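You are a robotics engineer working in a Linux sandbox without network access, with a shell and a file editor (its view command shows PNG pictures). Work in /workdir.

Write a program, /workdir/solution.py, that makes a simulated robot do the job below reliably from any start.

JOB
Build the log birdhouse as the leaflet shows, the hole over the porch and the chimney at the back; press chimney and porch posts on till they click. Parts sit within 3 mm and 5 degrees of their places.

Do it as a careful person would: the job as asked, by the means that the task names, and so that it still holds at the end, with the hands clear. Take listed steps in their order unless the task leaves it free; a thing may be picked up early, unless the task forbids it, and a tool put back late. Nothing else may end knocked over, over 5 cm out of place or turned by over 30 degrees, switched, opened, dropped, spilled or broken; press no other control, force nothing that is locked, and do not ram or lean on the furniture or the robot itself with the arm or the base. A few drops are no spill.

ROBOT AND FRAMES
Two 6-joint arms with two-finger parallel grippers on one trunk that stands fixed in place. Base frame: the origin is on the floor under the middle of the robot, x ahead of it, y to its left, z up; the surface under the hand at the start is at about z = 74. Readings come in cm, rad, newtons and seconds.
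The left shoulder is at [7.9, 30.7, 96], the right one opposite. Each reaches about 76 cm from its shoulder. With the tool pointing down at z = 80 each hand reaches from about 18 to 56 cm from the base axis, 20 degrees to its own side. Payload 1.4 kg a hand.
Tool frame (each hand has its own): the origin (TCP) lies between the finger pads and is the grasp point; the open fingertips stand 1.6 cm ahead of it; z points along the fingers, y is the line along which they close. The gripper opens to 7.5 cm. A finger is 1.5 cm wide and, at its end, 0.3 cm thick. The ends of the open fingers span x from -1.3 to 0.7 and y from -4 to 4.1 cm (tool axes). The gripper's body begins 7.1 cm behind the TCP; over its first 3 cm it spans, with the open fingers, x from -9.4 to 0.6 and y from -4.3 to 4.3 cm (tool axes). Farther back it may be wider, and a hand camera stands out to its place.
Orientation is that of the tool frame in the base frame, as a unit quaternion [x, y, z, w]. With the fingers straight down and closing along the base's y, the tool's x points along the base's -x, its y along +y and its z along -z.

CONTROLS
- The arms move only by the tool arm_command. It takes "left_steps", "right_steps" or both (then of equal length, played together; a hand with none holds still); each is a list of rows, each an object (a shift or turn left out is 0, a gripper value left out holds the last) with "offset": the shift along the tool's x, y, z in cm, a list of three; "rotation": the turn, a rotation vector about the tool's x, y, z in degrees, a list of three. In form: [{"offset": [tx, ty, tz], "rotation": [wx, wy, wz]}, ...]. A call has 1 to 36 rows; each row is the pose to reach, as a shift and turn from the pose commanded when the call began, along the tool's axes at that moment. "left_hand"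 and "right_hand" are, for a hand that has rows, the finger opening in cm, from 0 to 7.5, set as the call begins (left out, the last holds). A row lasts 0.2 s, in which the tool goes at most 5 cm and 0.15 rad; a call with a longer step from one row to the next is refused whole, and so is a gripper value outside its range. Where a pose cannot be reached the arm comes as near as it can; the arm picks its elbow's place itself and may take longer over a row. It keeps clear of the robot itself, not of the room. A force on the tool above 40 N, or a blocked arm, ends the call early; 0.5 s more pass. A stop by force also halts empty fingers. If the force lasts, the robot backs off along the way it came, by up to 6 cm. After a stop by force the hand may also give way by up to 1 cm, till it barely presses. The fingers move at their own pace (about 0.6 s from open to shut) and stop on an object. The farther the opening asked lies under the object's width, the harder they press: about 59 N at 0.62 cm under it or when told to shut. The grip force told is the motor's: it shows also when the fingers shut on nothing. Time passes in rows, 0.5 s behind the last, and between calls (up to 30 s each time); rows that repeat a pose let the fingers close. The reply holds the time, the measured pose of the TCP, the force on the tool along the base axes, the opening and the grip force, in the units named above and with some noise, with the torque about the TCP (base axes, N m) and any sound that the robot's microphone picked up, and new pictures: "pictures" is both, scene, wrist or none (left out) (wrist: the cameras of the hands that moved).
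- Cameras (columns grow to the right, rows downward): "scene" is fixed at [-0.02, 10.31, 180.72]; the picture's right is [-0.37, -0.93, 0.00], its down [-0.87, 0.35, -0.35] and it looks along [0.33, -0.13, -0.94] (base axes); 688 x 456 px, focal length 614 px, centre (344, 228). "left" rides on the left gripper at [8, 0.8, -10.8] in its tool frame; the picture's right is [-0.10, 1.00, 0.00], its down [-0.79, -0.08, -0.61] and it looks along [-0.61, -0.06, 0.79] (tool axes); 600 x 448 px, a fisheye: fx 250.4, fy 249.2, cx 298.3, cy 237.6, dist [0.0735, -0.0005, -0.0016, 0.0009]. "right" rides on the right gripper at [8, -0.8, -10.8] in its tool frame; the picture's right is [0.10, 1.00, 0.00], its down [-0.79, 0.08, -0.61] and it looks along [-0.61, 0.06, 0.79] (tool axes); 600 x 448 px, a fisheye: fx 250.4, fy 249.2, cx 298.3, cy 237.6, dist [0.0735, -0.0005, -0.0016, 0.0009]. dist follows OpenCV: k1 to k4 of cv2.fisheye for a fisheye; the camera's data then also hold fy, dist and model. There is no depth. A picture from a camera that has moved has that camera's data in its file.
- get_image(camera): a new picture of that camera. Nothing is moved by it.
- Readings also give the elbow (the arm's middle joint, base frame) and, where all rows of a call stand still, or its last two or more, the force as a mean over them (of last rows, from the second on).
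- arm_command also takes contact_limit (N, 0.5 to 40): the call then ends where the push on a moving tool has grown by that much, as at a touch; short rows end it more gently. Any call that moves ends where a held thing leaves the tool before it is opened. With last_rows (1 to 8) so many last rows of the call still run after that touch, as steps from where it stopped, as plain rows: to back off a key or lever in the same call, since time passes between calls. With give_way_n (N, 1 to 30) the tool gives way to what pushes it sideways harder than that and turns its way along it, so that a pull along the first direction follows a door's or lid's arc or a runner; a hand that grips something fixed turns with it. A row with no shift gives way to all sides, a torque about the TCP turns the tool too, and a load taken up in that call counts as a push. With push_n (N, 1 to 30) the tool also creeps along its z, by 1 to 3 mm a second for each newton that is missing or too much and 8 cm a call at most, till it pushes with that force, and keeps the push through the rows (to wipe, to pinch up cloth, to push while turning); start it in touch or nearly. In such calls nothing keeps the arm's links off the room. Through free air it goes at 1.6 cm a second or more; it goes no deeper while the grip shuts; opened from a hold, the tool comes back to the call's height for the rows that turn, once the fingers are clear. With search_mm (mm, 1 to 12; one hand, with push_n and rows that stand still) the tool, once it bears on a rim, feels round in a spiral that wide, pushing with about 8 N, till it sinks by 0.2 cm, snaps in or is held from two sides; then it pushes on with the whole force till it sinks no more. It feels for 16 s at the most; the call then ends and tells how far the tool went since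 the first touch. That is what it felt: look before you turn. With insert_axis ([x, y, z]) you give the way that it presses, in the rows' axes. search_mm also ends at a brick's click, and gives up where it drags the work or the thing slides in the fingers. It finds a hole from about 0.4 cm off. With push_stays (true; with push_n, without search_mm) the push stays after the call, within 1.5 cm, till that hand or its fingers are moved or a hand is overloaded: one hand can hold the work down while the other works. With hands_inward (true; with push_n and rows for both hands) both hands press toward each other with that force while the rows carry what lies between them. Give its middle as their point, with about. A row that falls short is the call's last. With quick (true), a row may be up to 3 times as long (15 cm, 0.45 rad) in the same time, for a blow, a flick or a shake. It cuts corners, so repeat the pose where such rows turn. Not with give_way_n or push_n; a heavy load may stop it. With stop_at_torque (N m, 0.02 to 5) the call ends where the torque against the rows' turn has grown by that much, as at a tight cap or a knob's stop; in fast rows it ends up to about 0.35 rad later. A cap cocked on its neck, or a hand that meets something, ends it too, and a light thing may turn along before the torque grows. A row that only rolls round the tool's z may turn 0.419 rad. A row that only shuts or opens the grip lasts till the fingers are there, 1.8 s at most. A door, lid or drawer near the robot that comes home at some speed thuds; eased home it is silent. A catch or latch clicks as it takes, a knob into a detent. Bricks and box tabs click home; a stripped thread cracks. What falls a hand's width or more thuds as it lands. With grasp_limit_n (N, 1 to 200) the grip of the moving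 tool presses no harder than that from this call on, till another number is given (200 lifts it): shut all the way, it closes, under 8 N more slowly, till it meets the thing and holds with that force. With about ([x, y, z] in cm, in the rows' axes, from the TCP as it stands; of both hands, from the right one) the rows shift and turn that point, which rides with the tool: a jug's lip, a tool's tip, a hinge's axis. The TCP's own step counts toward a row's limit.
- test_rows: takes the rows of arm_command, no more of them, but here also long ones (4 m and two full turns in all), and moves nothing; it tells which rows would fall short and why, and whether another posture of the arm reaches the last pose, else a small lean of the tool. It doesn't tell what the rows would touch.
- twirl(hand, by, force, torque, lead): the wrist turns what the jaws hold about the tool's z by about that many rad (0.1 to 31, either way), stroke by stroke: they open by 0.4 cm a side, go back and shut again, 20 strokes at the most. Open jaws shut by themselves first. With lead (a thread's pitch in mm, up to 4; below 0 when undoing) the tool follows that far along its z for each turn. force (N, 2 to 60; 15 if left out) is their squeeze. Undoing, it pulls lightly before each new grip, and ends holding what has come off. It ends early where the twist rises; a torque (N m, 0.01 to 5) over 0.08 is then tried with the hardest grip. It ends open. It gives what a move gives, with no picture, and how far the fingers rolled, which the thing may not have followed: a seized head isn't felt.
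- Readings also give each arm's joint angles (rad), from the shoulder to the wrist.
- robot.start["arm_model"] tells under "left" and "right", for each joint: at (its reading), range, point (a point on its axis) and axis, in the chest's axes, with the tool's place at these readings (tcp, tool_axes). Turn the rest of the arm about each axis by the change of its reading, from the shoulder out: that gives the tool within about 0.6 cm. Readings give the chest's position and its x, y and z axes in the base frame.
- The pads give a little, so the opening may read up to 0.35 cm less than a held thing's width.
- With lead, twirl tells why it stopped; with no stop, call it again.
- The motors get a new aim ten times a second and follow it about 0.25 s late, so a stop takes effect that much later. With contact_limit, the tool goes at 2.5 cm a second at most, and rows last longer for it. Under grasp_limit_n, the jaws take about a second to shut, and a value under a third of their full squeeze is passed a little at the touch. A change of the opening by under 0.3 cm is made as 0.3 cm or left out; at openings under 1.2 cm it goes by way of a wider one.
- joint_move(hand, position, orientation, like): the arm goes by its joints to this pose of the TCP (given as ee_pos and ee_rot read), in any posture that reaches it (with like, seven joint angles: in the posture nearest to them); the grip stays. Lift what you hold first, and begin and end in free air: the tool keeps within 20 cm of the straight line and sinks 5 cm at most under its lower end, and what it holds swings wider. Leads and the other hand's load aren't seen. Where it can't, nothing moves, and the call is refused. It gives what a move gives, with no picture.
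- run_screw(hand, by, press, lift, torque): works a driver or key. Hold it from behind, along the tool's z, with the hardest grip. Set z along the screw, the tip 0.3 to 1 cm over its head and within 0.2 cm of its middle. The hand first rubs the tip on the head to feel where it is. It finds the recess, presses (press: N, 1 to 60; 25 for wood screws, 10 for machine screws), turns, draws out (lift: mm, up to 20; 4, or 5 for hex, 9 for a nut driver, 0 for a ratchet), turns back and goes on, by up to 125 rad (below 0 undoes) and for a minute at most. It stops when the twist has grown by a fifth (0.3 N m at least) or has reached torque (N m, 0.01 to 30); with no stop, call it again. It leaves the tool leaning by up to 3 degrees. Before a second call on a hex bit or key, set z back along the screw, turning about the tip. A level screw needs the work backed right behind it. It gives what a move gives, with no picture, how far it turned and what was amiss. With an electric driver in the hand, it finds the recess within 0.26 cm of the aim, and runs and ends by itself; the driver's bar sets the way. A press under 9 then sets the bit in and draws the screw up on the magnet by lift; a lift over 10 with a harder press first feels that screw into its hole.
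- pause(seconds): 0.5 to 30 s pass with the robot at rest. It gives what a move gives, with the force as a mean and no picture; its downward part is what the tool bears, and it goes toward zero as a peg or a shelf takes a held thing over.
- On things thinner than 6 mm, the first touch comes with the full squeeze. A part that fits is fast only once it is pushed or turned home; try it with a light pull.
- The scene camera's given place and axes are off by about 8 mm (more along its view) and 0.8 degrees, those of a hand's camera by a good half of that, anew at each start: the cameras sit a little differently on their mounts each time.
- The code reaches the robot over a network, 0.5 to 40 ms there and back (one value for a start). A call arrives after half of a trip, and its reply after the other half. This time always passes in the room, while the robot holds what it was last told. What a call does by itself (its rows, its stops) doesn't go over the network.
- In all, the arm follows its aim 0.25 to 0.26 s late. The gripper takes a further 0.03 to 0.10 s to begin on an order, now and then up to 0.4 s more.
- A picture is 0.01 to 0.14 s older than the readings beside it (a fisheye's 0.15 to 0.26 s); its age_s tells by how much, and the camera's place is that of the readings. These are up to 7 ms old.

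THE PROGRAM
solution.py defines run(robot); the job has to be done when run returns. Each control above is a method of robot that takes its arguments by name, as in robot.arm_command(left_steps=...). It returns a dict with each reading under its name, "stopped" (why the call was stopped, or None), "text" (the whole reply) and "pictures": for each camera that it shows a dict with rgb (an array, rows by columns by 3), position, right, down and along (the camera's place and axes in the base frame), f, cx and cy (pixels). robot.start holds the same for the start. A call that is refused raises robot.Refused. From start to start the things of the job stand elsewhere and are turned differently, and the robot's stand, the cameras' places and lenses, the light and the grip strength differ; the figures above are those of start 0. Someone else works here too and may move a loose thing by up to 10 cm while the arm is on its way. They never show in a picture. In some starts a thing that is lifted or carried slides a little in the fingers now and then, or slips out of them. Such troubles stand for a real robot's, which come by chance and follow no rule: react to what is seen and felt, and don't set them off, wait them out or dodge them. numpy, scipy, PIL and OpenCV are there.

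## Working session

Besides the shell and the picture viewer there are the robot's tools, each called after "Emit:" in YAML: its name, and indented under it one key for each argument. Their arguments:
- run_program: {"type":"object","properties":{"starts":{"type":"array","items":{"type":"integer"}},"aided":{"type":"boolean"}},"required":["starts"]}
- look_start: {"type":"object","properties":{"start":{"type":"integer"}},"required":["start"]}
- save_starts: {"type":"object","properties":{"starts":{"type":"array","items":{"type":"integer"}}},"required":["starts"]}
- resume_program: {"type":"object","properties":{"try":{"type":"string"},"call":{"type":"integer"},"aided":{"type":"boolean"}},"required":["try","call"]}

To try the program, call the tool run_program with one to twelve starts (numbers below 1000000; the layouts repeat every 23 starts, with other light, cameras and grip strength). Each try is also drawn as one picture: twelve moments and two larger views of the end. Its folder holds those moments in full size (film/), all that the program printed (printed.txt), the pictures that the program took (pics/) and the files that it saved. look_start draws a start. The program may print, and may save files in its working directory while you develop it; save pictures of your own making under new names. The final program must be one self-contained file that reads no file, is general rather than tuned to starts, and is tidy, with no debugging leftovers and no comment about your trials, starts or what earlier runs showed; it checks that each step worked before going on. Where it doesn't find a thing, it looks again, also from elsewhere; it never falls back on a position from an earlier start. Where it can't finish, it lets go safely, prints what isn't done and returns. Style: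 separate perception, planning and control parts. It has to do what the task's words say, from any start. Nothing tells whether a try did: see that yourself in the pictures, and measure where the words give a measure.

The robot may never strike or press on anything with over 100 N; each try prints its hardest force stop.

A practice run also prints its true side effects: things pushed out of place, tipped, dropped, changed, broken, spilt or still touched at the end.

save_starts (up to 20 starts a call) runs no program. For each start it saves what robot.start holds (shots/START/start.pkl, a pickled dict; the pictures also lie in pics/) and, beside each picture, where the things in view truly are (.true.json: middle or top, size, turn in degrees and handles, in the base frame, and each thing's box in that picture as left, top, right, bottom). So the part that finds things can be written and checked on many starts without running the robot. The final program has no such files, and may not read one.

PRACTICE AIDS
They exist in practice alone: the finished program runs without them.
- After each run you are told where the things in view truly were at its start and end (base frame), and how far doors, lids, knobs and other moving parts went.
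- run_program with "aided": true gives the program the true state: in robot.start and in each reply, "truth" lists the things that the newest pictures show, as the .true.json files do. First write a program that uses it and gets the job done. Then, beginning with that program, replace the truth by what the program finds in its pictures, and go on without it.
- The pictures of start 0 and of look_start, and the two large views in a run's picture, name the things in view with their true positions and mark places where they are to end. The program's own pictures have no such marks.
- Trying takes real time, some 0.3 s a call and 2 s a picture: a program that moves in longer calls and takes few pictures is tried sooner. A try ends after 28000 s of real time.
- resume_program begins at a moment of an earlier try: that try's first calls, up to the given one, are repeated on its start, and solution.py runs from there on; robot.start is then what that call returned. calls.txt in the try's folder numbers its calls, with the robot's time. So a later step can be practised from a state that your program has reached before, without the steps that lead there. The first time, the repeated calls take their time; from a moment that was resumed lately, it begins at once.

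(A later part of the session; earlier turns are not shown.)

```bash
cd /workdir && cat src/70_job.py
```

```text
# =============================================================================
# The job
# =============================================================================

# The left hand's poses for looking over the table: x, y, z, yaw, pitch, lean. The right hand mirrors them.
SURVEY = [(36, 12, 96, -25, -2, 0), (43, 9, 94, -35, 8, 0), (28, 9, 93, -40, -15, 0), (40, 6, 94, -50, 25, 0),
          (43, 12, 95, 15, 0, -12), (40, 18, 95, -80, 12, -2), (38, 22, 96, -25, 8, 25), (47, 25, 94, -5, 3, 0),
          (30, 26, 92, 0, -20, 0), (41, 40, 95, -10, -5, 0), (41, 37, 96, -70, -10, 0)]
PARK = (27, 37, 100, 0, 0, 0)
# One picture leaves the depth uncertain, so further tries at a seat aim nearer to the camera or farther from it.
DOWEL_PROBES, PEG_PROBES = (0.0, 0.0, 0.15, -0.15, 0.0), (0.2, 0.55, -0.15, 0.85, 0.35, -0.5)
PRESSES = (12, 18, 24, 30, 35)  # newtons, tried in turn till the click comes


def mirrored(model, x, y, z, yaw, pitch, lean):
    return aim((x, y * model.outward, z), yaw * model.outward, pitch, lean * model.outward)


class Builder:
    """Keeps track of the house and the loose parts, and builds seat by seat."""

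    def __init__(self, robot):
        arms = [Arm(robot, side) for side in SIDES]
        self.arms, self.models = {arm.model: arm for arm in arms}, [arm.model for arm in arms]
        self.start_views = [View(arm.model, robot.start, robot.start["pictures"][arm.side]) for arm in arms]
        self.floor, self.built, self.loose, self.ground = None, {}, [], None
        self.sited, self.house_moved = False, False
        self.leads, self.failed, self.attempt = [], [], None
        self.surveys, self.faults = 0, {}

    @property
    def house(self):
        return [self.floor, *self.built.values()] if self.floor else []

    @property
    def room(self):
        return Room(self.house + self.loose, self.ground, self.failed)

    @property
    def todo(self):
        return [seat for seat in SEATS if seat not in self.built]

    @property
    def missing(self):
        at_hand = self.loose + [arm.held for arm in self.arms.values() if arm.held]
        return Counter(seat.kind for seat in self.todo) - Counter(thing.kind for thing in at_hand)

    def move_house(self, floor_pose):
        for thing in self.built.values():
            thing.pose = floor_pose @ inverse(self.floor.pose) @ thing.pose
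        self.floor.pose = floor_pose

    # ---- Getting about ------------------------------------------------------

    def try_travel(self, arm, tool, opening=None):
        """Takes one hand to a pose by a clear way, with the other one parked; False if there is none."""
        for other in self.arms.values():
            if other is not arm:
                self.park(other)
        return self._travel(arm, tool, opening)

    def _travel(self, arm, tool, opening):
        balls = hand_outline(arm.model, max(arm.opening, opening or 0), arm.held)
        route = plan_route(arm.model, self.room, balls, arm.tool, tool)
        if route is None or not arm.can_follow(route):
            return False
        arm.parked = False
        arm.follow(route, opening)
        return True

    def travel(self, arm, tool, opening=None):
        if not self.try_travel(arm, tool, opening):
            raise Trouble(f"the {arm.side} hand has no clear way")

    def park(self, arm, opening=None):
        if not arm.parked and not self._travel(arm, mirrored(arm.model, *PARK), opening):
            raise Trouble(f"the {arm.side} hand has no clear way back")
        arm.parked = True

    # ---- Looking ------------------------------------------------------------

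    def survey(self, offset=0.0):
        """Views of the whole table from both hands."""
        views = []
        for model, arm in self.arms.items():
            for row in SURVEY:
                tools = raised(shift(offset, offset) @ mirrored(model, *row), np.array([0.0, 4.0, 8.0]))
                clear = Room(self.room.things).clearance(tools, hand_outline(model, WIDEST))[:, 0] > 1.5
                tools = tools[clear & (model.angles_for(tools)[1] > 0)]
                if len(tools) and self.try_travel(arm, tools[0], WIDEST):
                    views.append(arm.look())
        return views

    def look_at(self, place, distance=24, count=2):
        """Views of a place from different directions, by the arm that is better placed."""
        for model in sorted(self.models, key=lambda m: norm(place - m.base) + 8 * self.arms[m].parked
                            + 50 * bool(self.arms[m].held)):
            arm, views, tools = self.arms[model], [], look_poses(model, self.room, place, distance)
            for tool in tools[:60]:
                eye = (tool @ model.mount())[:3, 3]
                fresh = all(unit(eye - place) @ unit(view.eye - place) < 0.88 for view in views)
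                if fresh and len(views) < count and self.try_travel(arm, tool, None if arm.held else WIDEST):
                    views.append(arm.look())
            if views:
                return views
        return []

    def get_bearings(self):
        """Calibrates both arms on the kit and finds all its parts."""
        information = []
        for view in self.start_views:
            self.park(self.arms[view.model], opening=2.5)
            information.append(measure_mount(view.model, [view, self.arms[view.model].look()]))
        measured = [model.errors.copy() for model in self.models]
        for offset in (0.0, -2.0, 2.0):
            for model, errors in zip(self.models, measured):
                model.errors = errors.copy()
            views = self.survey(offset)
            self.floor = Calibration(self.models, information).run(views)
            if self.floor:
                return self.search(views)
        raise Trouble("the birdhouse floor was not found")

    def search(self, views):
        """Finds the parts that are not accounted for, looking closer wherever there is a sign of one."""
        leads, self.leads, visited, first = self.leads, [], [], self.ground is None
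        for _ in range(10):
            places = list(leads)
            if views:
                found, doubtful = find_parts(views, self.missing, self.room.things)
                self.loose += found
                ground = Ground(views, self.room.things)
                self.ground = ground if first else self.ground
                places += likely_places(ground, doubtful, self.missing, self.room.things) if self.missing else []
            places = [place for place in places if all(norm(place - other) > 7 for other in visited)]
            if not self.missing or not places:
                return
            visited.append(places[0])
            fresh = self.look_at(places[0], 28 if self.missing[ROOF] else 22)
            self.forget_moved(fresh)
            views = views + fresh

    def search_everywhere(self):
        self.surveys += 1
        views = self.survey(2.5 * np.sin(2 * self.surveys))
        self.forget_moved(views)
        self.search(views)
        for seat in self.open_seats():
            if self.missing[seat.kind]:
                raise Trouble(f"a {seat.kind.name} is not found")

    def forget_moved(self, views):
        """Strikes the loose parts that the views do not show where they were."""
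        for thing in list(self.loose):
            others = self.room.without(thing).things
            near = [view for view in best_views(views, thing, others, 2) if norm(view.eye - thing.middle) < 35]
            fit = Fit(near, [thing], others, ON_TABLE * (0.3, 0.3, 1, 1, 1, 0.3), restarts=6)
            if fit.count > 0.12 * len(thing.shape.points):
                absent = fit.support < 0.45 and support_for(near, thing, others) < 0.55
                if absent or thing.kind in LOGS and fit.support < 0.9 and other_length(near, thing, others):
                    self.loose.remove(thing)

    def check_surroundings(self, view, but=None):
        """Notices loose parts that are no longer where they were."""
        things = self.room.things
        for thing in self.loose:
            if thing is not but and has_gone(view, thing, [other for other in things if other is not thing]):
                self.lose(thing)

    def lose(self, thing):
        self.loose.remove(thing)
        raise Lost(f"a {thing.kind.name} is not where it was", thing.middle)

    def locate_house(self, view, others=()):
        """The floor's pose as this view shows it."""
        fit = sight_house(view, self.house, self.loose + list(others))
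        if fit.support < 0.5:
            raise HouseMoved("the house does not look as expected")
        self.move_house(level(self.floor.at(fit.pose)))
        return fit.pose

    def find_house(self):
        """Looks for the house from afar, after it has been moved."""
        for distance in (30, 36):
            for view in self.look_at(self.floor.pose[:3, 3] + (0, 0, 3), distance):
                fit = refind_house(view, self.house, self.loose)
                if fit:
                    self.house_moved = False
                    return self.move_house(level(self.floor.at(fit.pose)))
        raise Trouble("the house is not found again")

    # ---- Handling parts -----------------------------------------------------

    def grasp(self, arm, tool, width):
        """Comes down on a grip from above and shuts the fingers."""
        arm.glide(raised(tool, 1.8), step=0.6)
        arm.learn_lag()
        arm.glide(raised(tool, 0.6))
        arm.learn_lag()
        arm.glide(tool)
        arm.set_opening(0)
        return arm.opening > 0.55 * min(width, 2.0) and arm.opening < width + 0.35

    def pick(self, thing, hold):
        """Looks at a loose part once more, then takes it up."""
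        arm, self.attempt = self.arms[hold.model], hold
        self.travel(arm, raised(hold.tool, HOVER), hold.opening)
        view = arm.look()
        self.check_surroundings(view, but=thing)
        others = self.room.without(thing).things
        fit = sight_part(view, hold.thing, others)
        if fit.support < 0.5:
            self.lose(thing)
        thing.pose = level(thing.at(fit.pose))
        if thing.kind in LOGS and fit.support < 0.9 and other_length([view], thing, others):
            self.lose(thing)
        distance, angle = gap(fit.pose, hold.thing.pose)
        if distance > 1.0 or angle > 8 * DEG:
            raise Changed(f"the {thing.kind.name} lies otherwise than planned for")
        tool = fit.pose @ hold.grip
        if not self.grasp(arm, tool, hold.width):
            arm.set_opening(hold.opening)
            arm.glide(raised(tool, HOVER), step=1)
            self.failed.append(hold)
            self.lose(thing)
        self.loose.remove(thing)
        arm.held, arm.grip_width = thing.at(inverse(hold.grip)), arm.opening
        arm.glide(raised(tool, HOVER), step=0.8)
        return arm

    def see_held(self, arm, view):
        """The part in the hand, where this view shows it."""
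        fit = sight_held(view, arm.held)
        if fit.support < 0.45:
            raise Trouble(f"the {arm.held.kind.name} is not seen in the hand")
        arm.held.pose = inverse(view.tool) @ fit.pose
        return arm.held.at(fit.pose)

    def set_down(self, arm, hold):
        """Puts the held part on the table and sees where it has come to lie."""
        self.attempt = hold
        self.travel(arm, raised(hold.tool, HOVER))
        view = arm.look()
        self.check_surroundings(view)
        tool = hold.tool
        if arm.held.kind in LOGS + GABLES and hold.width > 1.5:
            tool = hold.thing.pose @ inverse(self.see_held(arm, view).pose) @ view.tool
        arm.glide(raised(tool, 1.0), step=0.6)
        arm.learn_lag()
        arm.glide(raised(tool, -0.05))
        arm.set_opening(hold.opening)
        arm.held = None
        arm.glide(raised(tool, HOVER), step=0.8)
        fit = sight_part(arm.look(), hold.thing, self.room.things)
        if fit.support < 0.6:
            raise Lost(f"the {hold.thing.kind.name} did not stay where it was put", hold.thing.middle)
        self.loose.append(hold.thing.at(level(hold.thing.at(fit.pose))))

    def put_down(self, arm):
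        hold = plan_put_down(arm.model, self.room, arm.held, arm.grip_width + 0.12, arm.tool)
        if hold is None:
            raise Trouble(f"there is no place to put down the {arm.held.kind.name}")
        self.set_down(arm, hold)

    def carry_out(self, move):
        self.set_down(self.pick(move.thing, move.take), move.give)

    # ---- Bringing the floor within reach --------------------------------------

    def prepare_site(self):
        """Slides the floor to where the arms reach all the seats, once what is in the way has been put aside."""
        for _ in range(6):
            choice = choose_site(self.models, self.room, self.house, self.todo)
            if choice is None:
                raise Trouble("there is no place where the arms reach all round the house")
            site, movers = choice
            swept = [self.floor.at(where) for where in floor_way(self.floor.pose, site)]
            for thing in movers:
                room = self.room.with_(bulk(house_before(last_seat(thing.kind), site), 1.0))
                takes = find_holds(self.models, self.room, thing)
                move = plan_stopover(self.models, room, thing, takes, {}, swept + [thing])
                if move:
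                    self.carry_out(move)
            if gap(site, self.floor.pose)[0] < 0.01 and gap(site, self.floor.pose)[1] < 0.01:
                self.sited = True
                return
            way = floor_way(self.floor.pose, site)
            if not any(in_floors_way(way, thing, spare=0.3) for thing in self.loose):
                self.slide_floor(site)
        raise Trouble("the floor could not be brought within reach")

    def slide_floor(self, site):
        hold, way = plan_slide(self.models, self.room, self.house, site)
        if hold is None:
            raise Trouble("no hand gets at a dowel of the floor")
        self.attempt = hold
        arm, rise = self.arms[hold.model], TABLE + DOWEL_TOP + 1.5 - hold.tool[Z, 3] + 1.5
        self.travel(arm, raised(hold.tool, rise), hold.opening)
        view = arm.look()
        self.check_surroundings(view)
        seen = self.locate_house(view)
        gripped = self.grasp(arm, seen @ hold.grip, hold.width)
        if gripped:
            arm.slide(floor_way(self.floor.pose, way[-1], 30) @ inverse(self.floor.pose) @ raised(seen, 0.05) @ hold.grip)
            self.move_house(level(self.floor.at(arm.tool @ inverse(hold.grip))))
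        arm.set_opening(hold.opening)
        arm.glide(raised(arm.tool, rise), step=0.8)
        self.locate_house(arm.look())

    # ---- Building -----------------------------------------------------------

    def open_seats(self):
        """The seats of the leaflet's first step that is not done."""
        return next(seats for seats in ([seat for seat in step if seat not in self.built] for step in LEAFLET) if seats)

    def fill(self, seats):
        """Makes the next move toward filling one of the seats."""
        for seat in seats:
            candidates = [thing for thing in self.loose if thing.kind is seat.kind]
            move, final = plan_delivery(self.models, self.room, candidates, seat.on(self.floor.pose), seat.entry + 2.2)
            if final:
                return self.insert(self.pick(move.thing, move.take), seat, move.give)
            if move:
                return self.carry_out(move)
        self.make_way(seats[0])

    def make_way(self, seat):
        """Moves a loose part that keeps the hands from a seat or from its part; failing that, the house."""
        goal = seat.on(self.floor.pose)
        tests = [(goal, lambda room: firm_holds(self.models, room, goal, seat.entry + 2.2))]
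        tests += [(thing, lambda room, thing=thing: find_holds(self.models, room, thing))
                  for thing in self.loose if thing.kind is seat.kind]
        for target, is_free in tests:
            move = None if is_free(self.room) else plan_unblocking(self.models, self.room, self.loose, target, is_free)
            if move:
                return self.carry_out(move)
        self.sited = False
        raise Trouble(f"there is no way to bring a {seat.kind.name} to its place")

    def hand_over(self, arm):
        """Goes on with a part that is still in the hand after a setback: to its seat, or else to the table."""
        self.see_held(arm, arm.look())
        for seat in (seat for seat in self.open_seats() if self.sited and seat.kind is arm.held.kind):
            hold = hold_as_it_is(arm.model, self.room, arm.held, arm.grip_width + 0.12, seat.on(self.floor.pose),
                                 seat.entry + 2.2)
            if hold and not self.room.reluctance(arm.model, hold.tool):
                return self.insert(arm, seat, hold)
        self.put_down(arm)

    def take_aim(self, arm, seat, place):
        """Where the held part should go and where it is, from one picture of both the part and the house."""
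        view = arm.look()
        part = self.see_held(arm, view)
        floor_pose = self.locate_house(view, [part])
        house = [thing.at(floor_pose @ inverse(self.floor.pose) @ thing.pose) for thing in self.house]
        bearer = house.pop(self.house.index(self.built.get(seat.bearer, self.floor)))
        return sight_closely(view, bearer, house + [part]) @ place, part

    def line_up(self, arm, seat, place, planned, nearer):
        """Brings the held part just over its dowels or peg, so much nearer to the camera than they seem to be.

        Returns the tool pose that seats it.
        """
        tool, probe = planned, pose(p=nearer * unit(planned[:3, X] * (1, 1, 0)))
        for height in (1.0, 0.6, 0.6, 0.6):
            tool, before = probe @ self.take_aim(arm, seat, place)[0] @ inverse(arm.held.pose), tool
            distance, angle = gap(tool, before)
            if height < 1 and distance < 0.25 and angle < 1.5 * DEG:
                break
            if distance > 0.8 or angle > 4 * DEG:
                if not hold_as_it_is(arm.model, self.room, arm.held, arm.grip_width, seat.on(self.floor.pose), seat.entry):
                    raise Trouble(f"the {seat.kind.name} has slid too far in the hand")
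                arm.glide(raised(tool, seat.entry + 1.6))
            arm.glide(raised(tool, seat.entry + height + 0.3))
            arm.learn_lag()
            arm.glide(raised(tool, seat.entry + height))
        arm.settle(raised(tool, seat.entry + 0.3))
        return tool

    def thread(self, arm, seat, place, tool):
        """Lowers the lined-up part to its seat, and looks on the way whether it has gone on."""
        arm.glide(raised(tool, seat.entry - 1.0), step=0.2)
        if arm.clicked:
            return True
        goal, part = self.take_aim(arm, seat, place)
        aside, above = misfit(part, goal)
        if above > seat.entry - 0.4 or aside > (1.0 if seat.clicks else 0.3):
            return False
        way = goal[:3, 3] - part.pose[:3, 3]
        tool = pose(p=way * (0, 0, 1) if seat.clicks else way) @ arm.tool
        if seat.kind in LOGS:
            arm.sway_down(raised(tool, -0.2), 1.1, 0.3)
        else:
            arm.glide(raised(tool, -0.1), step=0.5)
        return seat.clicks or arm.tool[Z, 3] < tool[Z, 3] + 0.6

    def press_home(self, arm, seat):
        """Presses the part on its peg harder and harder till it clicks."""
        for force in PRESSES:
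            if not arm.clicked:
                arm.press_down((arm.read @ arm.held.pose)[:3, 3], force)
        if not arm.clicked:
            self.faults[seat] = "did not click"

    def insert(self, arm, seat, hold):
        """Puts the held part on its seat, lets go and makes sure that it sits."""
        self.attempt, arm.clicked = hold, False
        bearer_pose = self.floor.pose @ seat.bearer.pose if seat.bearer else self.floor.pose
        place, tool = inverse(bearer_pose) @ hold.thing.pose, hold.tool
        self.travel(arm, raised(tool, seat.entry + 2.2))
        for nearer in PEG_PROBES if seat.clicks else DOWEL_PROBES:
            tool = self.line_up(arm, seat, place, tool, nearer)
            if self.thread(arm, seat, place, tool):
                break
            arm.glide(raised(tool, seat.entry + 1.6))
        else:
            raise Trouble(f"the {seat.kind.name} does not go on")
        if seat.clicks:
            self.press_home(arm, seat)
        self.let_go(arm, seat, hold.opening)

    def let_go(self, arm, seat, opening):
        """Leaves the part on its seat. If it is seen to sit too high, it is taken again and worked down."""
        tool, arm.held, self.built[seat] = arm.tool, None, seat.on(self.floor.pose)
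        for sway in (0.4, 0.55, 0.7, None):
            arm.set_opening(opening)
            arm.glide(raised(tool, seat.entry + 2.2), step=1.0)
            if self.height_over_seat(arm.look(), seat) < (0.13 if seat.kind in LOGS else 0.4) or seat.clicks:
                break
            if sway is None:
                self.faults[seat] = "sat too high when it was let go"
            elif self.grasp(arm, tool, arm.grip_width):
                arm.sway_down(raised(tool, -0.6), 1.2, sway)

    def height_over_seat(self, view, seat):
        """How much too high a part lies that has been put on the house."""
        part = self.built[seat]
        floor_pose = self.locate_house(view)
        house = [thing.at(floor_pose @ inverse(self.floor.pose) @ thing.pose) for thing in self.house if thing is not part]
        goal = seat.on(floor_pose)
        fit = Fit([view], [goal], house, PLAY * (2, 2, 4, 8, 8, 4), MEDIUM, restarts=6)
        if seat is ROOF_SEAT and fit.support > 0.5:
            part.pose = self.floor.pose @ inverse(floor_pose) @ fit.pose
        self.note(seat, fit)
        return misfit(part.at(fit.pose), goal.pose)[1]

    def note(self, *a):
        pass

    def step(self):
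        """Does the one thing that is due."""
        self.attempt = None
        holder = next((arm for arm in self.arms.values() if arm.held), None)
        if self.house_moved:
            self.find_house()
        elif holder:
            self.hand_over(holder)
        elif self.leads:
            self.search([])
        elif any(self.missing[seat.kind] for seat in self.open_seats()):
            self.search_everywhere()
        elif not self.sited:
            self.prepare_site()
        else:
            self.fill(self.open_seats())

    def recover(self, trouble):
        """Gets the hands clear after a setback and notes what has to be looked into."""
        if isinstance(trouble, Lost):
            self.leads.append(trouble.place)
        elif isinstance(trouble, HouseMoved):
            self.house_moved = True
        elif self.attempt and not isinstance(trouble, Changed):
            self.failed.append(self.attempt)
        for arm in self.arms.values():
            if not arm.parked:
                self.get_clear(arm)

    def get_clear(self, arm):
        """Lifts a hand straight up out of the work, and notices if it has lost its part."""
        arm.stand_still()
        if arm.held and not arm.grips_something:
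            self.leads.append(np.r_[apply(arm.tool, arm.held.middle)[:2], TABLE + 1])
            arm.held = None
        elif not arm.held and arm.squeezes:
            arm.set_opening(arm.opening + 1.2)
        tools = raised(arm.tool, np.arange(0, 13.0))
        tools = tools[np.cumprod(arm.model.angles_for(tools)[1] > 0) > 0]
        if len(tools):
            clear = self.room.clearance(tools, hand_outline(arm.model, arm.opening, arm.held))[:, 0]
            arm.glide(tools[np.argmax(np.minimum(clear, 1.4) + 0.001 * np.minimum(tools[:, Z, 3], TABLE + 9))], step=0.6)

    def build(self):
        self.get_bearings()
        setbacks = 0
        while self.todo and setbacks < 8:
            try:
                left = len(self.todo)
                self.step()
                setbacks *= len(self.todo) == left
            except Trouble as trouble:
                print(f"Setback: {trouble}.")
                setbacks += 1
                with contextlib.suppress(Trouble):
                    self.recover(trouble)

    def finish(self):
        """Puts down whatever a hand still holds and takes the hands away."""
        for arm in self.arms.values():
            if arm.held:
                with contextlib.suppress(Trouble):
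                    self.put_down(arm)
            with contextlib.suppress(Trouble):
                self.park(arm)


def run(robot):
    builder = Builder(robot)
    try:
        builder.build()
    except Trouble as trouble:
        print(f"Stopped: {trouble}.")
    builder.finish()
    for seat, fault in builder.faults.items():
        print(f"A {seat.kind.name} {fault}.")
    left = Counter(seat.kind.name for seat in builder.todo)
    print("Not in place: " + ", ".join(f"{count} x {name}" for name, count in left.items()) if left
          else "The birdhouse is built.")
```

Emit:
run_program:
  starts: [1,2,3,4,5,6]
  aided: true

```text
start 1: the program ran to its end; ended at 1198 s after 783 calls; force stops 0; side effects: none; picture: runs/023_start1/film.png
truly, at the start (base frame, cm): birdhouse floor middle [52.0, -2.3, 79.4], turned -96.0 degrees; long plain log middle [35.5, 0.8, 75.0], turned -108.0 degrees; long plain log middle [56.8, 11.8, 75.0], turned 0.0 degrees; short plain log middle [37.8, -16.3, 75.0], turned -10.0 degrees; short plain log middle [38.0, -21.5, 75.0], turned 0.0 degrees; long plain log middle [36.7, 11.1, 75.0], turned 1.0 degrees; long plain log middle [57.5, 15.5, 75.0], turned 0.0 degrees; short green log middle [38.5, -26.7, 75.0], turned -11.0 degrees; short green log middle [52.8, -37.9, 75.0], turned 2.0 degrees; long green log middle [38.2, 16.6, 75.0], turned 12.0 degrees; long green log middle [59.7, 29.3, 75.0], turned -8.0 degrees; short plain log middle [36.3, -32.2, 75.0], turned 7.0 degrees; short plain log middle [37.4, -39.5, 75.0], turned 28.0 degrees; long plain log middle [38.4, 23.7, 75.0], turned -6.0 degrees; long plain log middle [57.1, 22.8, 75.0], turned 1.0 degrees; gable with a hole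 middle [41.7, 31.2, 77.7], turned -4.0 degrees
truly, at the end (base frame, cm): birdhouse floor middle [44.7, -3.6, 79.4], turned -77.0 degrees; long plain log middle [42.9, -4.0, 76.6], turned -77.0 degrees; short plain log middle [45.7, 2.3, 81.6], turned 14.0 degrees; short plain log middle [48.3, -8.3, 77.6], turned 14.0 degrees; long plain log middle [42.9, -4.0, 82.6], turned -77.0 degrees; long plain log middle [51.1, -2.0, 78.6], turned -76.0 degrees; short green log middle [45.7, 2.3, 79.6], turned 13.0 degrees; short green log middle [48.2, -8.3, 79.6], turned 14.0 degrees; long green log middle [42.9, -4.0, 80.6], turned -76.0 degrees; short plain log middle [45.7, 2.3, 77.6], turned 14.0 degrees; short plain log middle [48.2, -8.4, 81.6], turned 13.0 degrees; long plain log middle [42.9, -4.0, 78.6], turned -76.0 degrees; long plain log middle [51.0, -2.0, 76.6], turned -77.0 degrees; gable with a hole middle [42.9, -3.9, 87.2], turned -77.0 degrees; plain gable middle [51.1, -2.0, 87.2], turned -77.0 degrees; birdhouse roof middle [47.0, -3.0, 88.7], turned -77.0 degrees
Setback: the house does not look as expected.
Setback: the porch post did not stay where it was put.
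The birdhouse is built.
todo 0 calls 783 cpu 136

start 2: the program ran to its end; ended at 1188 s after 755 calls; force stops 0; side effects: none; picture: runs/023_start2/film.png
truly, at the start (base frame, cm): birdhouse floor middle [46.9, -12.0, 79.4], turned -89.0 degrees; long plain log middle [30.0, -0.3, 75.0], turned -91.0 degrees; long plain log middle [55.4, 0.8, 75.0], turned -6.0 degrees; short plain log middle [37.2, -24.9, 75.0], turned -177.0 degrees; short plain log middle [31.0, -29.2, 75.0], turned 2.0 degrees; long plain log middle [23.4, -0.6, 75.0], turned -91.0 degrees; long plain log middle [51.6, 6.0, 75.0], turned -1.0 degrees; short green log middle [33.5, -34.9, 75.0], turned 11.0 degrees; short green log middle [32.9, -53.3, 75.0], turned 14.0 degrees; long green log middle [31.8, 10.4, 75.0], turned 0.0 degrees; long green log middle [58.7, 17.2, 75.0], turned 8.0 degrees; short plain log middle [35.3, -41.4, 75.0], turned -12.0 degrees; short plain log middle [34.5, -47.7, 75.0], turned -1.0 degrees; long plain log middle [32.6, 14.6, 75.0], turned 2.0 degrees; long plain log middle [57.0, 11.1, 75.0], turned -11.0 degrees; gable with a hole middle [38.4, 20.4, 77.7], turned 5.0 degrees
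truly, at the end (base frame, cm): birdhouse floor middle [44.1, -10.8, 79.4], turned -81.0 degrees; long plain log middle [50.6, -9.9, 76.6], turned -81.0 degrees; long plain log middle [42.3, -11.0, 82.6], turned 99.0 degrees; short plain log middle [47.4, -15.9, 77.6], turned -171.0 degrees; short plain log middle [45.6, -5.0, 81.6], turned 9.0 degrees; long plain log middle [42.3, -11.2, 76.6], turned -81.0 degrees; long plain log middle [50.7, -9.8, 82.6], turned 99.0 degrees; short green log middle [47.3, -15.9, 79.6], turned 9.0 degrees; short green log middle [45.6, -5.1, 79.6], turned 9.0 degrees; long green log middle [50.6, -9.9, 80.6], turned 99.0 degrees; long green log middle [42.3, -11.1, 80.6], turned -81.0 degrees; short plain log middle [45.6, -5.0, 77.6], turned 10.0 degrees; short plain log middle [47.2, -15.8, 81.6], turned 9.0 degrees; long plain log middle [50.6, -9.8, 78.6], turned 99.0 degrees; long plain log middle [42.3, -11.1, 78.6], turned -81.0 degrees; gable with a hole middle [42.3, -11.2, 87.2], turned -81.0 degrees
Setback: the right hand has no clear way.
Setback: the chimney lies otherwise than planned for.
The birdhouse is built.
todo 0 calls 755 cpu 177

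start 3: the program ran to its end; ended at 1196 s after 823 calls; force stops 0; side effects: none; picture: runs/023_start3/film.png
truly, at the start (base frame, cm): birdhouse floor middle [50.9, -14.1, 79.4], turned -82.0 degrees; long plain log middle [27.9, -10.8, 75.0], turned 93.0 degrees; long plain log middle [54.9, -1.3, 75.0], turned 2.0 degrees; short plain log middle [33.5, -30.5, 75.0], turned 12.0 degrees; short plain log middle [48.3, -30.8, 75.0], turned -6.0 degrees; long plain log middle [31.8, 3.5, 75.0], turned 14.0 degrees; long plain log middle [55.3, 5.4, 75.0], turned -3.0 degrees; short green log middle [32.5, -36.6, 75.0], turned -11.0 degrees; short green log middle [32.1, -52.9, 75.0], turned -9.0 degrees; long green log middle [35.4, 10.1, 75.0], turned 0.0 degrees; long green log middle [52.6, 15.6, 75.0], turned -9.0 degrees; short plain log middle [33.0, -41.5, 75.0], turned 0.0 degrees; short plain log middle [29.2, -46.4, 75.0], turned 165.0 degrees; long plain log middle [32.9, 15.1, 75.0], turned 2.0 degrees; long plain log middle [55.2, 9.7, 75.0], turned 2.0 degrees; gable with a hole middle [31.7, 19.7, 77.7], turned 1.0 degrees
truly, at the end (base frame, cm): birdhouse floor middle [44.8, -13.9, 79.4], turned -82.0 degrees; long plain log middle [51.3, -13.0, 82.6], turned 98.0 degrees; long plain log middle [43.1, -14.1, 76.6], turned 98.0 degrees; short plain log middle [47.9, -18.9, 81.6], turned 8.0 degrees; short plain log middle [47.9, -19.0, 77.6], turned 8.0 degrees; long plain log middle [51.4, -12.9, 76.6], turned 98.0 degrees; long plain log middle [51.3, -13.0, 78.6], turned -82.0 degrees; short green log middle [46.5, -8.1, 79.6], turned 8.0 degrees; short green log middle [47.9, -19.0, 79.6], turned 8.0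 degrees; long green log middle [51.4, -13.0, 80.6], turned 98.0 degrees; long green log middle [43.1, -14.1, 80.6], turned -82.0 degrees; short plain log middle [46.4, -8.2, 77.6], turned 8.0 degrees; short plain log middle [46.5, -8.0, 81.6], turned -172.0 degrees; long plain log middle [43.1, -14.1, 82.6], turned -83.0 degrees; long plain log middle [43.1, -14.1, 78.6], turned -83.0 degrees; gable with a hole middle [43.0, -14.1, 87.2], turned -82.0 degrees
Setback: the right hand has no clear way.
Setback: the right hand has no clear way.
Setback: the right hand has no clear way.
Setback: the right hand has no clear way.
Setback: the right arm stopped: stopped in row 8 (right hand): the held thing left the tool; the commanded pose is now the measured one.
Setback: the chimney lies otherwise than planned for.
Setback: the left hand has no clear way.
Setback: the left hand has no clear way.
Setback: the left hand has no clear way.
Setback: the chimney lies otherwise than planned for.
Setback: the house does not look as expected.
The birdhouse is built.
todo 0 calls 823 cpu 134

start 4: the program ran to its end; ended at 1121 s after 736 calls; force stops 0; side effects: cabin post0 is still touched; picture: runs/023_start4/film.png
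truly, at the start (base frame, cm): birdhouse floor middle [53.6, 2.3, 79.4], turned -101.0 degrees; long plain log middle [39.3, 15.7, 75.0], turned 5.0 degrees; long plain log middle [56.5, 15.4, 75.0], turned -3.0 degrees; short plain log middle [33.4, -0.9, 75.0], turned -82.0 degrees; short plain log middle [37.7, -14.5, 75.0], turned 17.0 degrees; long plain log middle [36.7, 20.1, 75.0], turned 1.0 degrees; long plain log middle [56.9, 20.6, 75.0], turned -2.0 degrees; short green log middle [37.1, -22.3, 75.0], turned 2.0 degrees; short green log middle [35.9, -39.7, 75.0], turned 15.0 degrees; long green log middle [39.7, 25.5, 75.0], turned 9.0 degrees; long green log middle [61.5, 29.4, 75.0], turned 3.0 degrees; short plain log middle [36.6, -26.8, 75.0], turned -5.0 degrees; short plain log middle [35.4, -32.6, 75.0], turned 0.0 degrees; long plain log middle [41.3, 31.8, 75.0], turned -5.0 degrees; long plain log middle [57.5, 25.5, 75.0], turned 0.0 degrees; gable with a hole middle [41.2, 36.5, 77.7], turned 4.0 degrees
truly, at the end (base frame, cm): birdhouse floor middle [46.1, 1.3, 79.4], turned -72.0 degrees; long plain log middle [44.4, 0.6, 78.6], turned -72.0 degrees; long plain log middle [52.4, 3.2, 78.6], turned -72.0 degrees; short plain log middle [46.7, 7.2, 77.6], turned 18.0 degrees; short plain log middle [50.2, -3.2, 77.6], turned 18.0 degrees; long plain log middle [52.5, 3.2, 82.6], turned -72.0 degrees; long plain log middle [44.5, 0.6, 76.6], turned -72.0 degrees; short green log middle [50.1, -3.2, 79.6], turned 18.0 degrees; short green log middle [46.7, 7.2, 79.6], turned 19.0 degrees; long green log middle [52.4, 3.4, 80.6], turned -72.0 degrees; long green log middle [44.4, 0.7, 80.6], turned -72.0 degrees; short plain log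 middle [50.1, -3.2, 81.6], turned 18.0 degrees; short plain log middle [46.7, 7.3, 81.6], turned 18.0 degrees; long plain log middle [44.5, 0.7, 82.6], turned -72.0 degrees; long plain log middle [52.4, 3.3, 76.6], turned -72.0 degrees; gable with a hole middle [44.4, 0.6, 87.2], turned -72.0 degrees
Setback: the porch post has slid too far in the hand.
Setback: there is no place to put down the porch post.
Setback: there is no place to put down the porch post.
Setback: there is no place to put down the porch post.
Setback: there is no place to put down the porch post.
Setback: there is no place to put down the porch post.
Setback: there is no place to put down the porch post.
Setback: there is no place to put down the porch post.
Not in place: 1 x porch post
todo 1 calls 736 cpu 131

start 5: the program ran to its end; ended at 383 s after 202 calls; force stops 0; side effects: none; picture: runs/023_start5/film.png
truly, at the start (base frame, cm): birdhouse floor middle [47.5, -7.0, 79.4], turned -81.0 degrees; long plain log middle [39.9, 6.6, 75.0], turned -3.0 degrees; long plain log middle [65.6, -6.9, 75.0], turned 71.0 degrees; short plain log middle [37.6, -23.8, 75.0], turned 1.0 degrees; short plain log middle [35.0, -28.1, 75.0], turned 180.0 degrees; long plain log middle [39.5, 10.5, 75.0], turned 0.0 degrees; long plain log middle [60.7, 9.6, 75.0], turned -8.0 degrees; short green log middle [38.0, -31.5, 75.0], turned 0.0 degrees; short green log middle [35.7, -46.5, 75.0], turned -4.0 degrees; long green log middle [43.2, 15.6, 75.0], turned 1.0 degrees; long green log middle [57.5, 20.5, 75.0], turned 0.0 degrees; short plain log middle [37.0, -35.9, 75.0], turned -1.0 degrees; short plain log middle [35.2, -42.1, 75.0], turned -4.0 degrees; long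 plain log middle [37.5, 20.1, 75.0], turned 3.0 degrees; long plain log middle [61.4, 15.8, 75.0], turned 171.0 degrees; gable with a hole middle [43.3, 25.6, 77.7], turned 10.0 degrees
truly, at the end (base frame, cm): birdhouse floor middle [44.3, -16.7, 79.4], turned -90.0 degrees; long plain log middle [39.9, 6.6, 75.0], turned -3.0 degrees; long plain log middle [65.6, -6.9, 75.0], turned 71.0 degrees; short plain log middle [37.3, -26.2, 75.0], turned 0.0 degrees; short plain log middle [35.0, -28.1, 75.0], turned 180.0 degrees; long plain log middle [39.5, 10.5, 75.0], turned 0.0 degrees; long plain log middle [60.7, 9.6, 75.0], turned -8.0 degrees; short green log middle [38.0, -31.5, 75.0], turned 0.0 degrees; short green log middle [35.7, -46.5, 75.0], turned -4.0 degrees; long green log middle [43.2, 15.6, 75.0], turned 1.0 degrees; long green log middle [57.5, 20.5, 75.0], turned 0.0 degrees; short plain log middle [37.0, -35.9, 75.0], turned -1.0 degrees; short plain log middle [35.2, -42.1, 75.0], turned -4.0 degrees; long plain log middle [37.5, 20.1, 75.0], turned 3.0 degrees; long plain log middle [61.4, 15.8, 75.0], turned 171.0 degrees; gable with a hole middle [43.3, 25.6, 77.7], turned 10.0 degrees
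Setback: the house does not look as expected.
Setback: the porch post lies otherwise than planned for.
Setback: the porch post lies otherwise than planned for.
Setback: the porch post lies otherwise than planned for.
Setback: the porch post lies otherwise than planned for.
Setback: the house does not look as expected.
Setback: the house is not found again.
Setback: the house is not found again.
Not in place: 6 x long plain log, 4 x short plain log, 2 x short green log, 2 x long green log, 1 x plain gable, 1 x gable with a hole, 1 x roof, 1 x chimney, 2 x porch post
todo 20 calls 202 cpu 139

start 6: the program ran to its end; ended at 1268 s after 824 calls; force stops 0; side effects: none; picture: runs/023_start6/film.png
truly, at the start (base frame, cm): birdhouse floor middle [54.1, 7.4, 79.4], turned -100.0 degrees; long plain log middle [35.6, 11.6, 75.0], turned -68.0 degrees; long plain log middle [59.9, 20.3, 75.0], turned -3.0 degrees; short plain log middle [36.9, -6.9, 75.0], turned -7.0 degrees; short plain log middle [38.0, -12.2, 75.0], turned -5.0 degrees; long plain log middle [39.5, 24.7, 75.0], turned -5.0 degrees; long plain log middle [59.6, 25.1, 75.0], turned -5.0 degrees; short green log middle [38.5, -17.1, 75.0], turned 5.0 degrees; short green log middle [37.9, -33.4, 75.0], turned 12.0 degrees; long green log middle [40.1, 30.0, 75.0], turned 1.0 degrees; long green log middle [60.2, 34.4, 75.0], turned -1.0 degrees; short plain log middle [35.5, -22.2, 75.0], turned -2.0 degrees; short plain log middle [35.9, -26.8, 75.0], turned -6.0 degrees; long plain log middle [38.6, 34.2, 75.0], turned 3.0 degrees; long plain log middle [57.5, 30.5, 75.0], turned 0.0 degrees; gable with a hole middle [47.1, 40.2, 77.7], turned -8.0 degrees
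truly, at the end (base frame, cm): birdhouse floor middle [52.7, 1.5, 79.4], turned -57.0 degrees; long plain log middle [58.3, 5.0, 82.6], turned -58.0 degrees; long plain log middle [58.3, 5.0, 78.6], turned -58.0 degrees; short plain log middle [51.8, 7.4, 77.6], turned 32.0 degrees; short plain log middle [57.7, -1.8, 77.6], turned 32.0 degrees; long plain log middle [51.2, 0.5, 78.6], turned -57.0 degrees; long plain log middle [51.2, 0.6, 76.6], turned -58.0 degrees; short green log middle [57.7, -1.8, 79.6], turned 33.0 degrees; short green log middle [51.8, 7.4, 79.6], turned 32.0 degrees; long green log middle [51.2, 0.6, 80.6], turned -57.0 degrees; long green log middle [58.2, 5.0, 80.6], turned -57.0 degrees; short plain log middle [57.7, -1.8, 81.6], turned 32.0 degrees; short plain log middle [51.7, 7.4, 81.6], turned 32.0 degrees; long plain log middle [51.2, 0.5, 82.6], turned -58.0 degrees; long plain log middle [58.2, 4.9, 76.6], turned -57.0 degrees; gable with a hole middle [51.2, 0.6, 87.2], turned -58.0 degrees
Setback: the house does not look as expected.
Setback: the house does not look as expected.
Setback: the house does not look as expected.
Setback: the porch post did not stay where it was put.
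The birdhouse is built.
todo 0 calls 824 cpu 174
```

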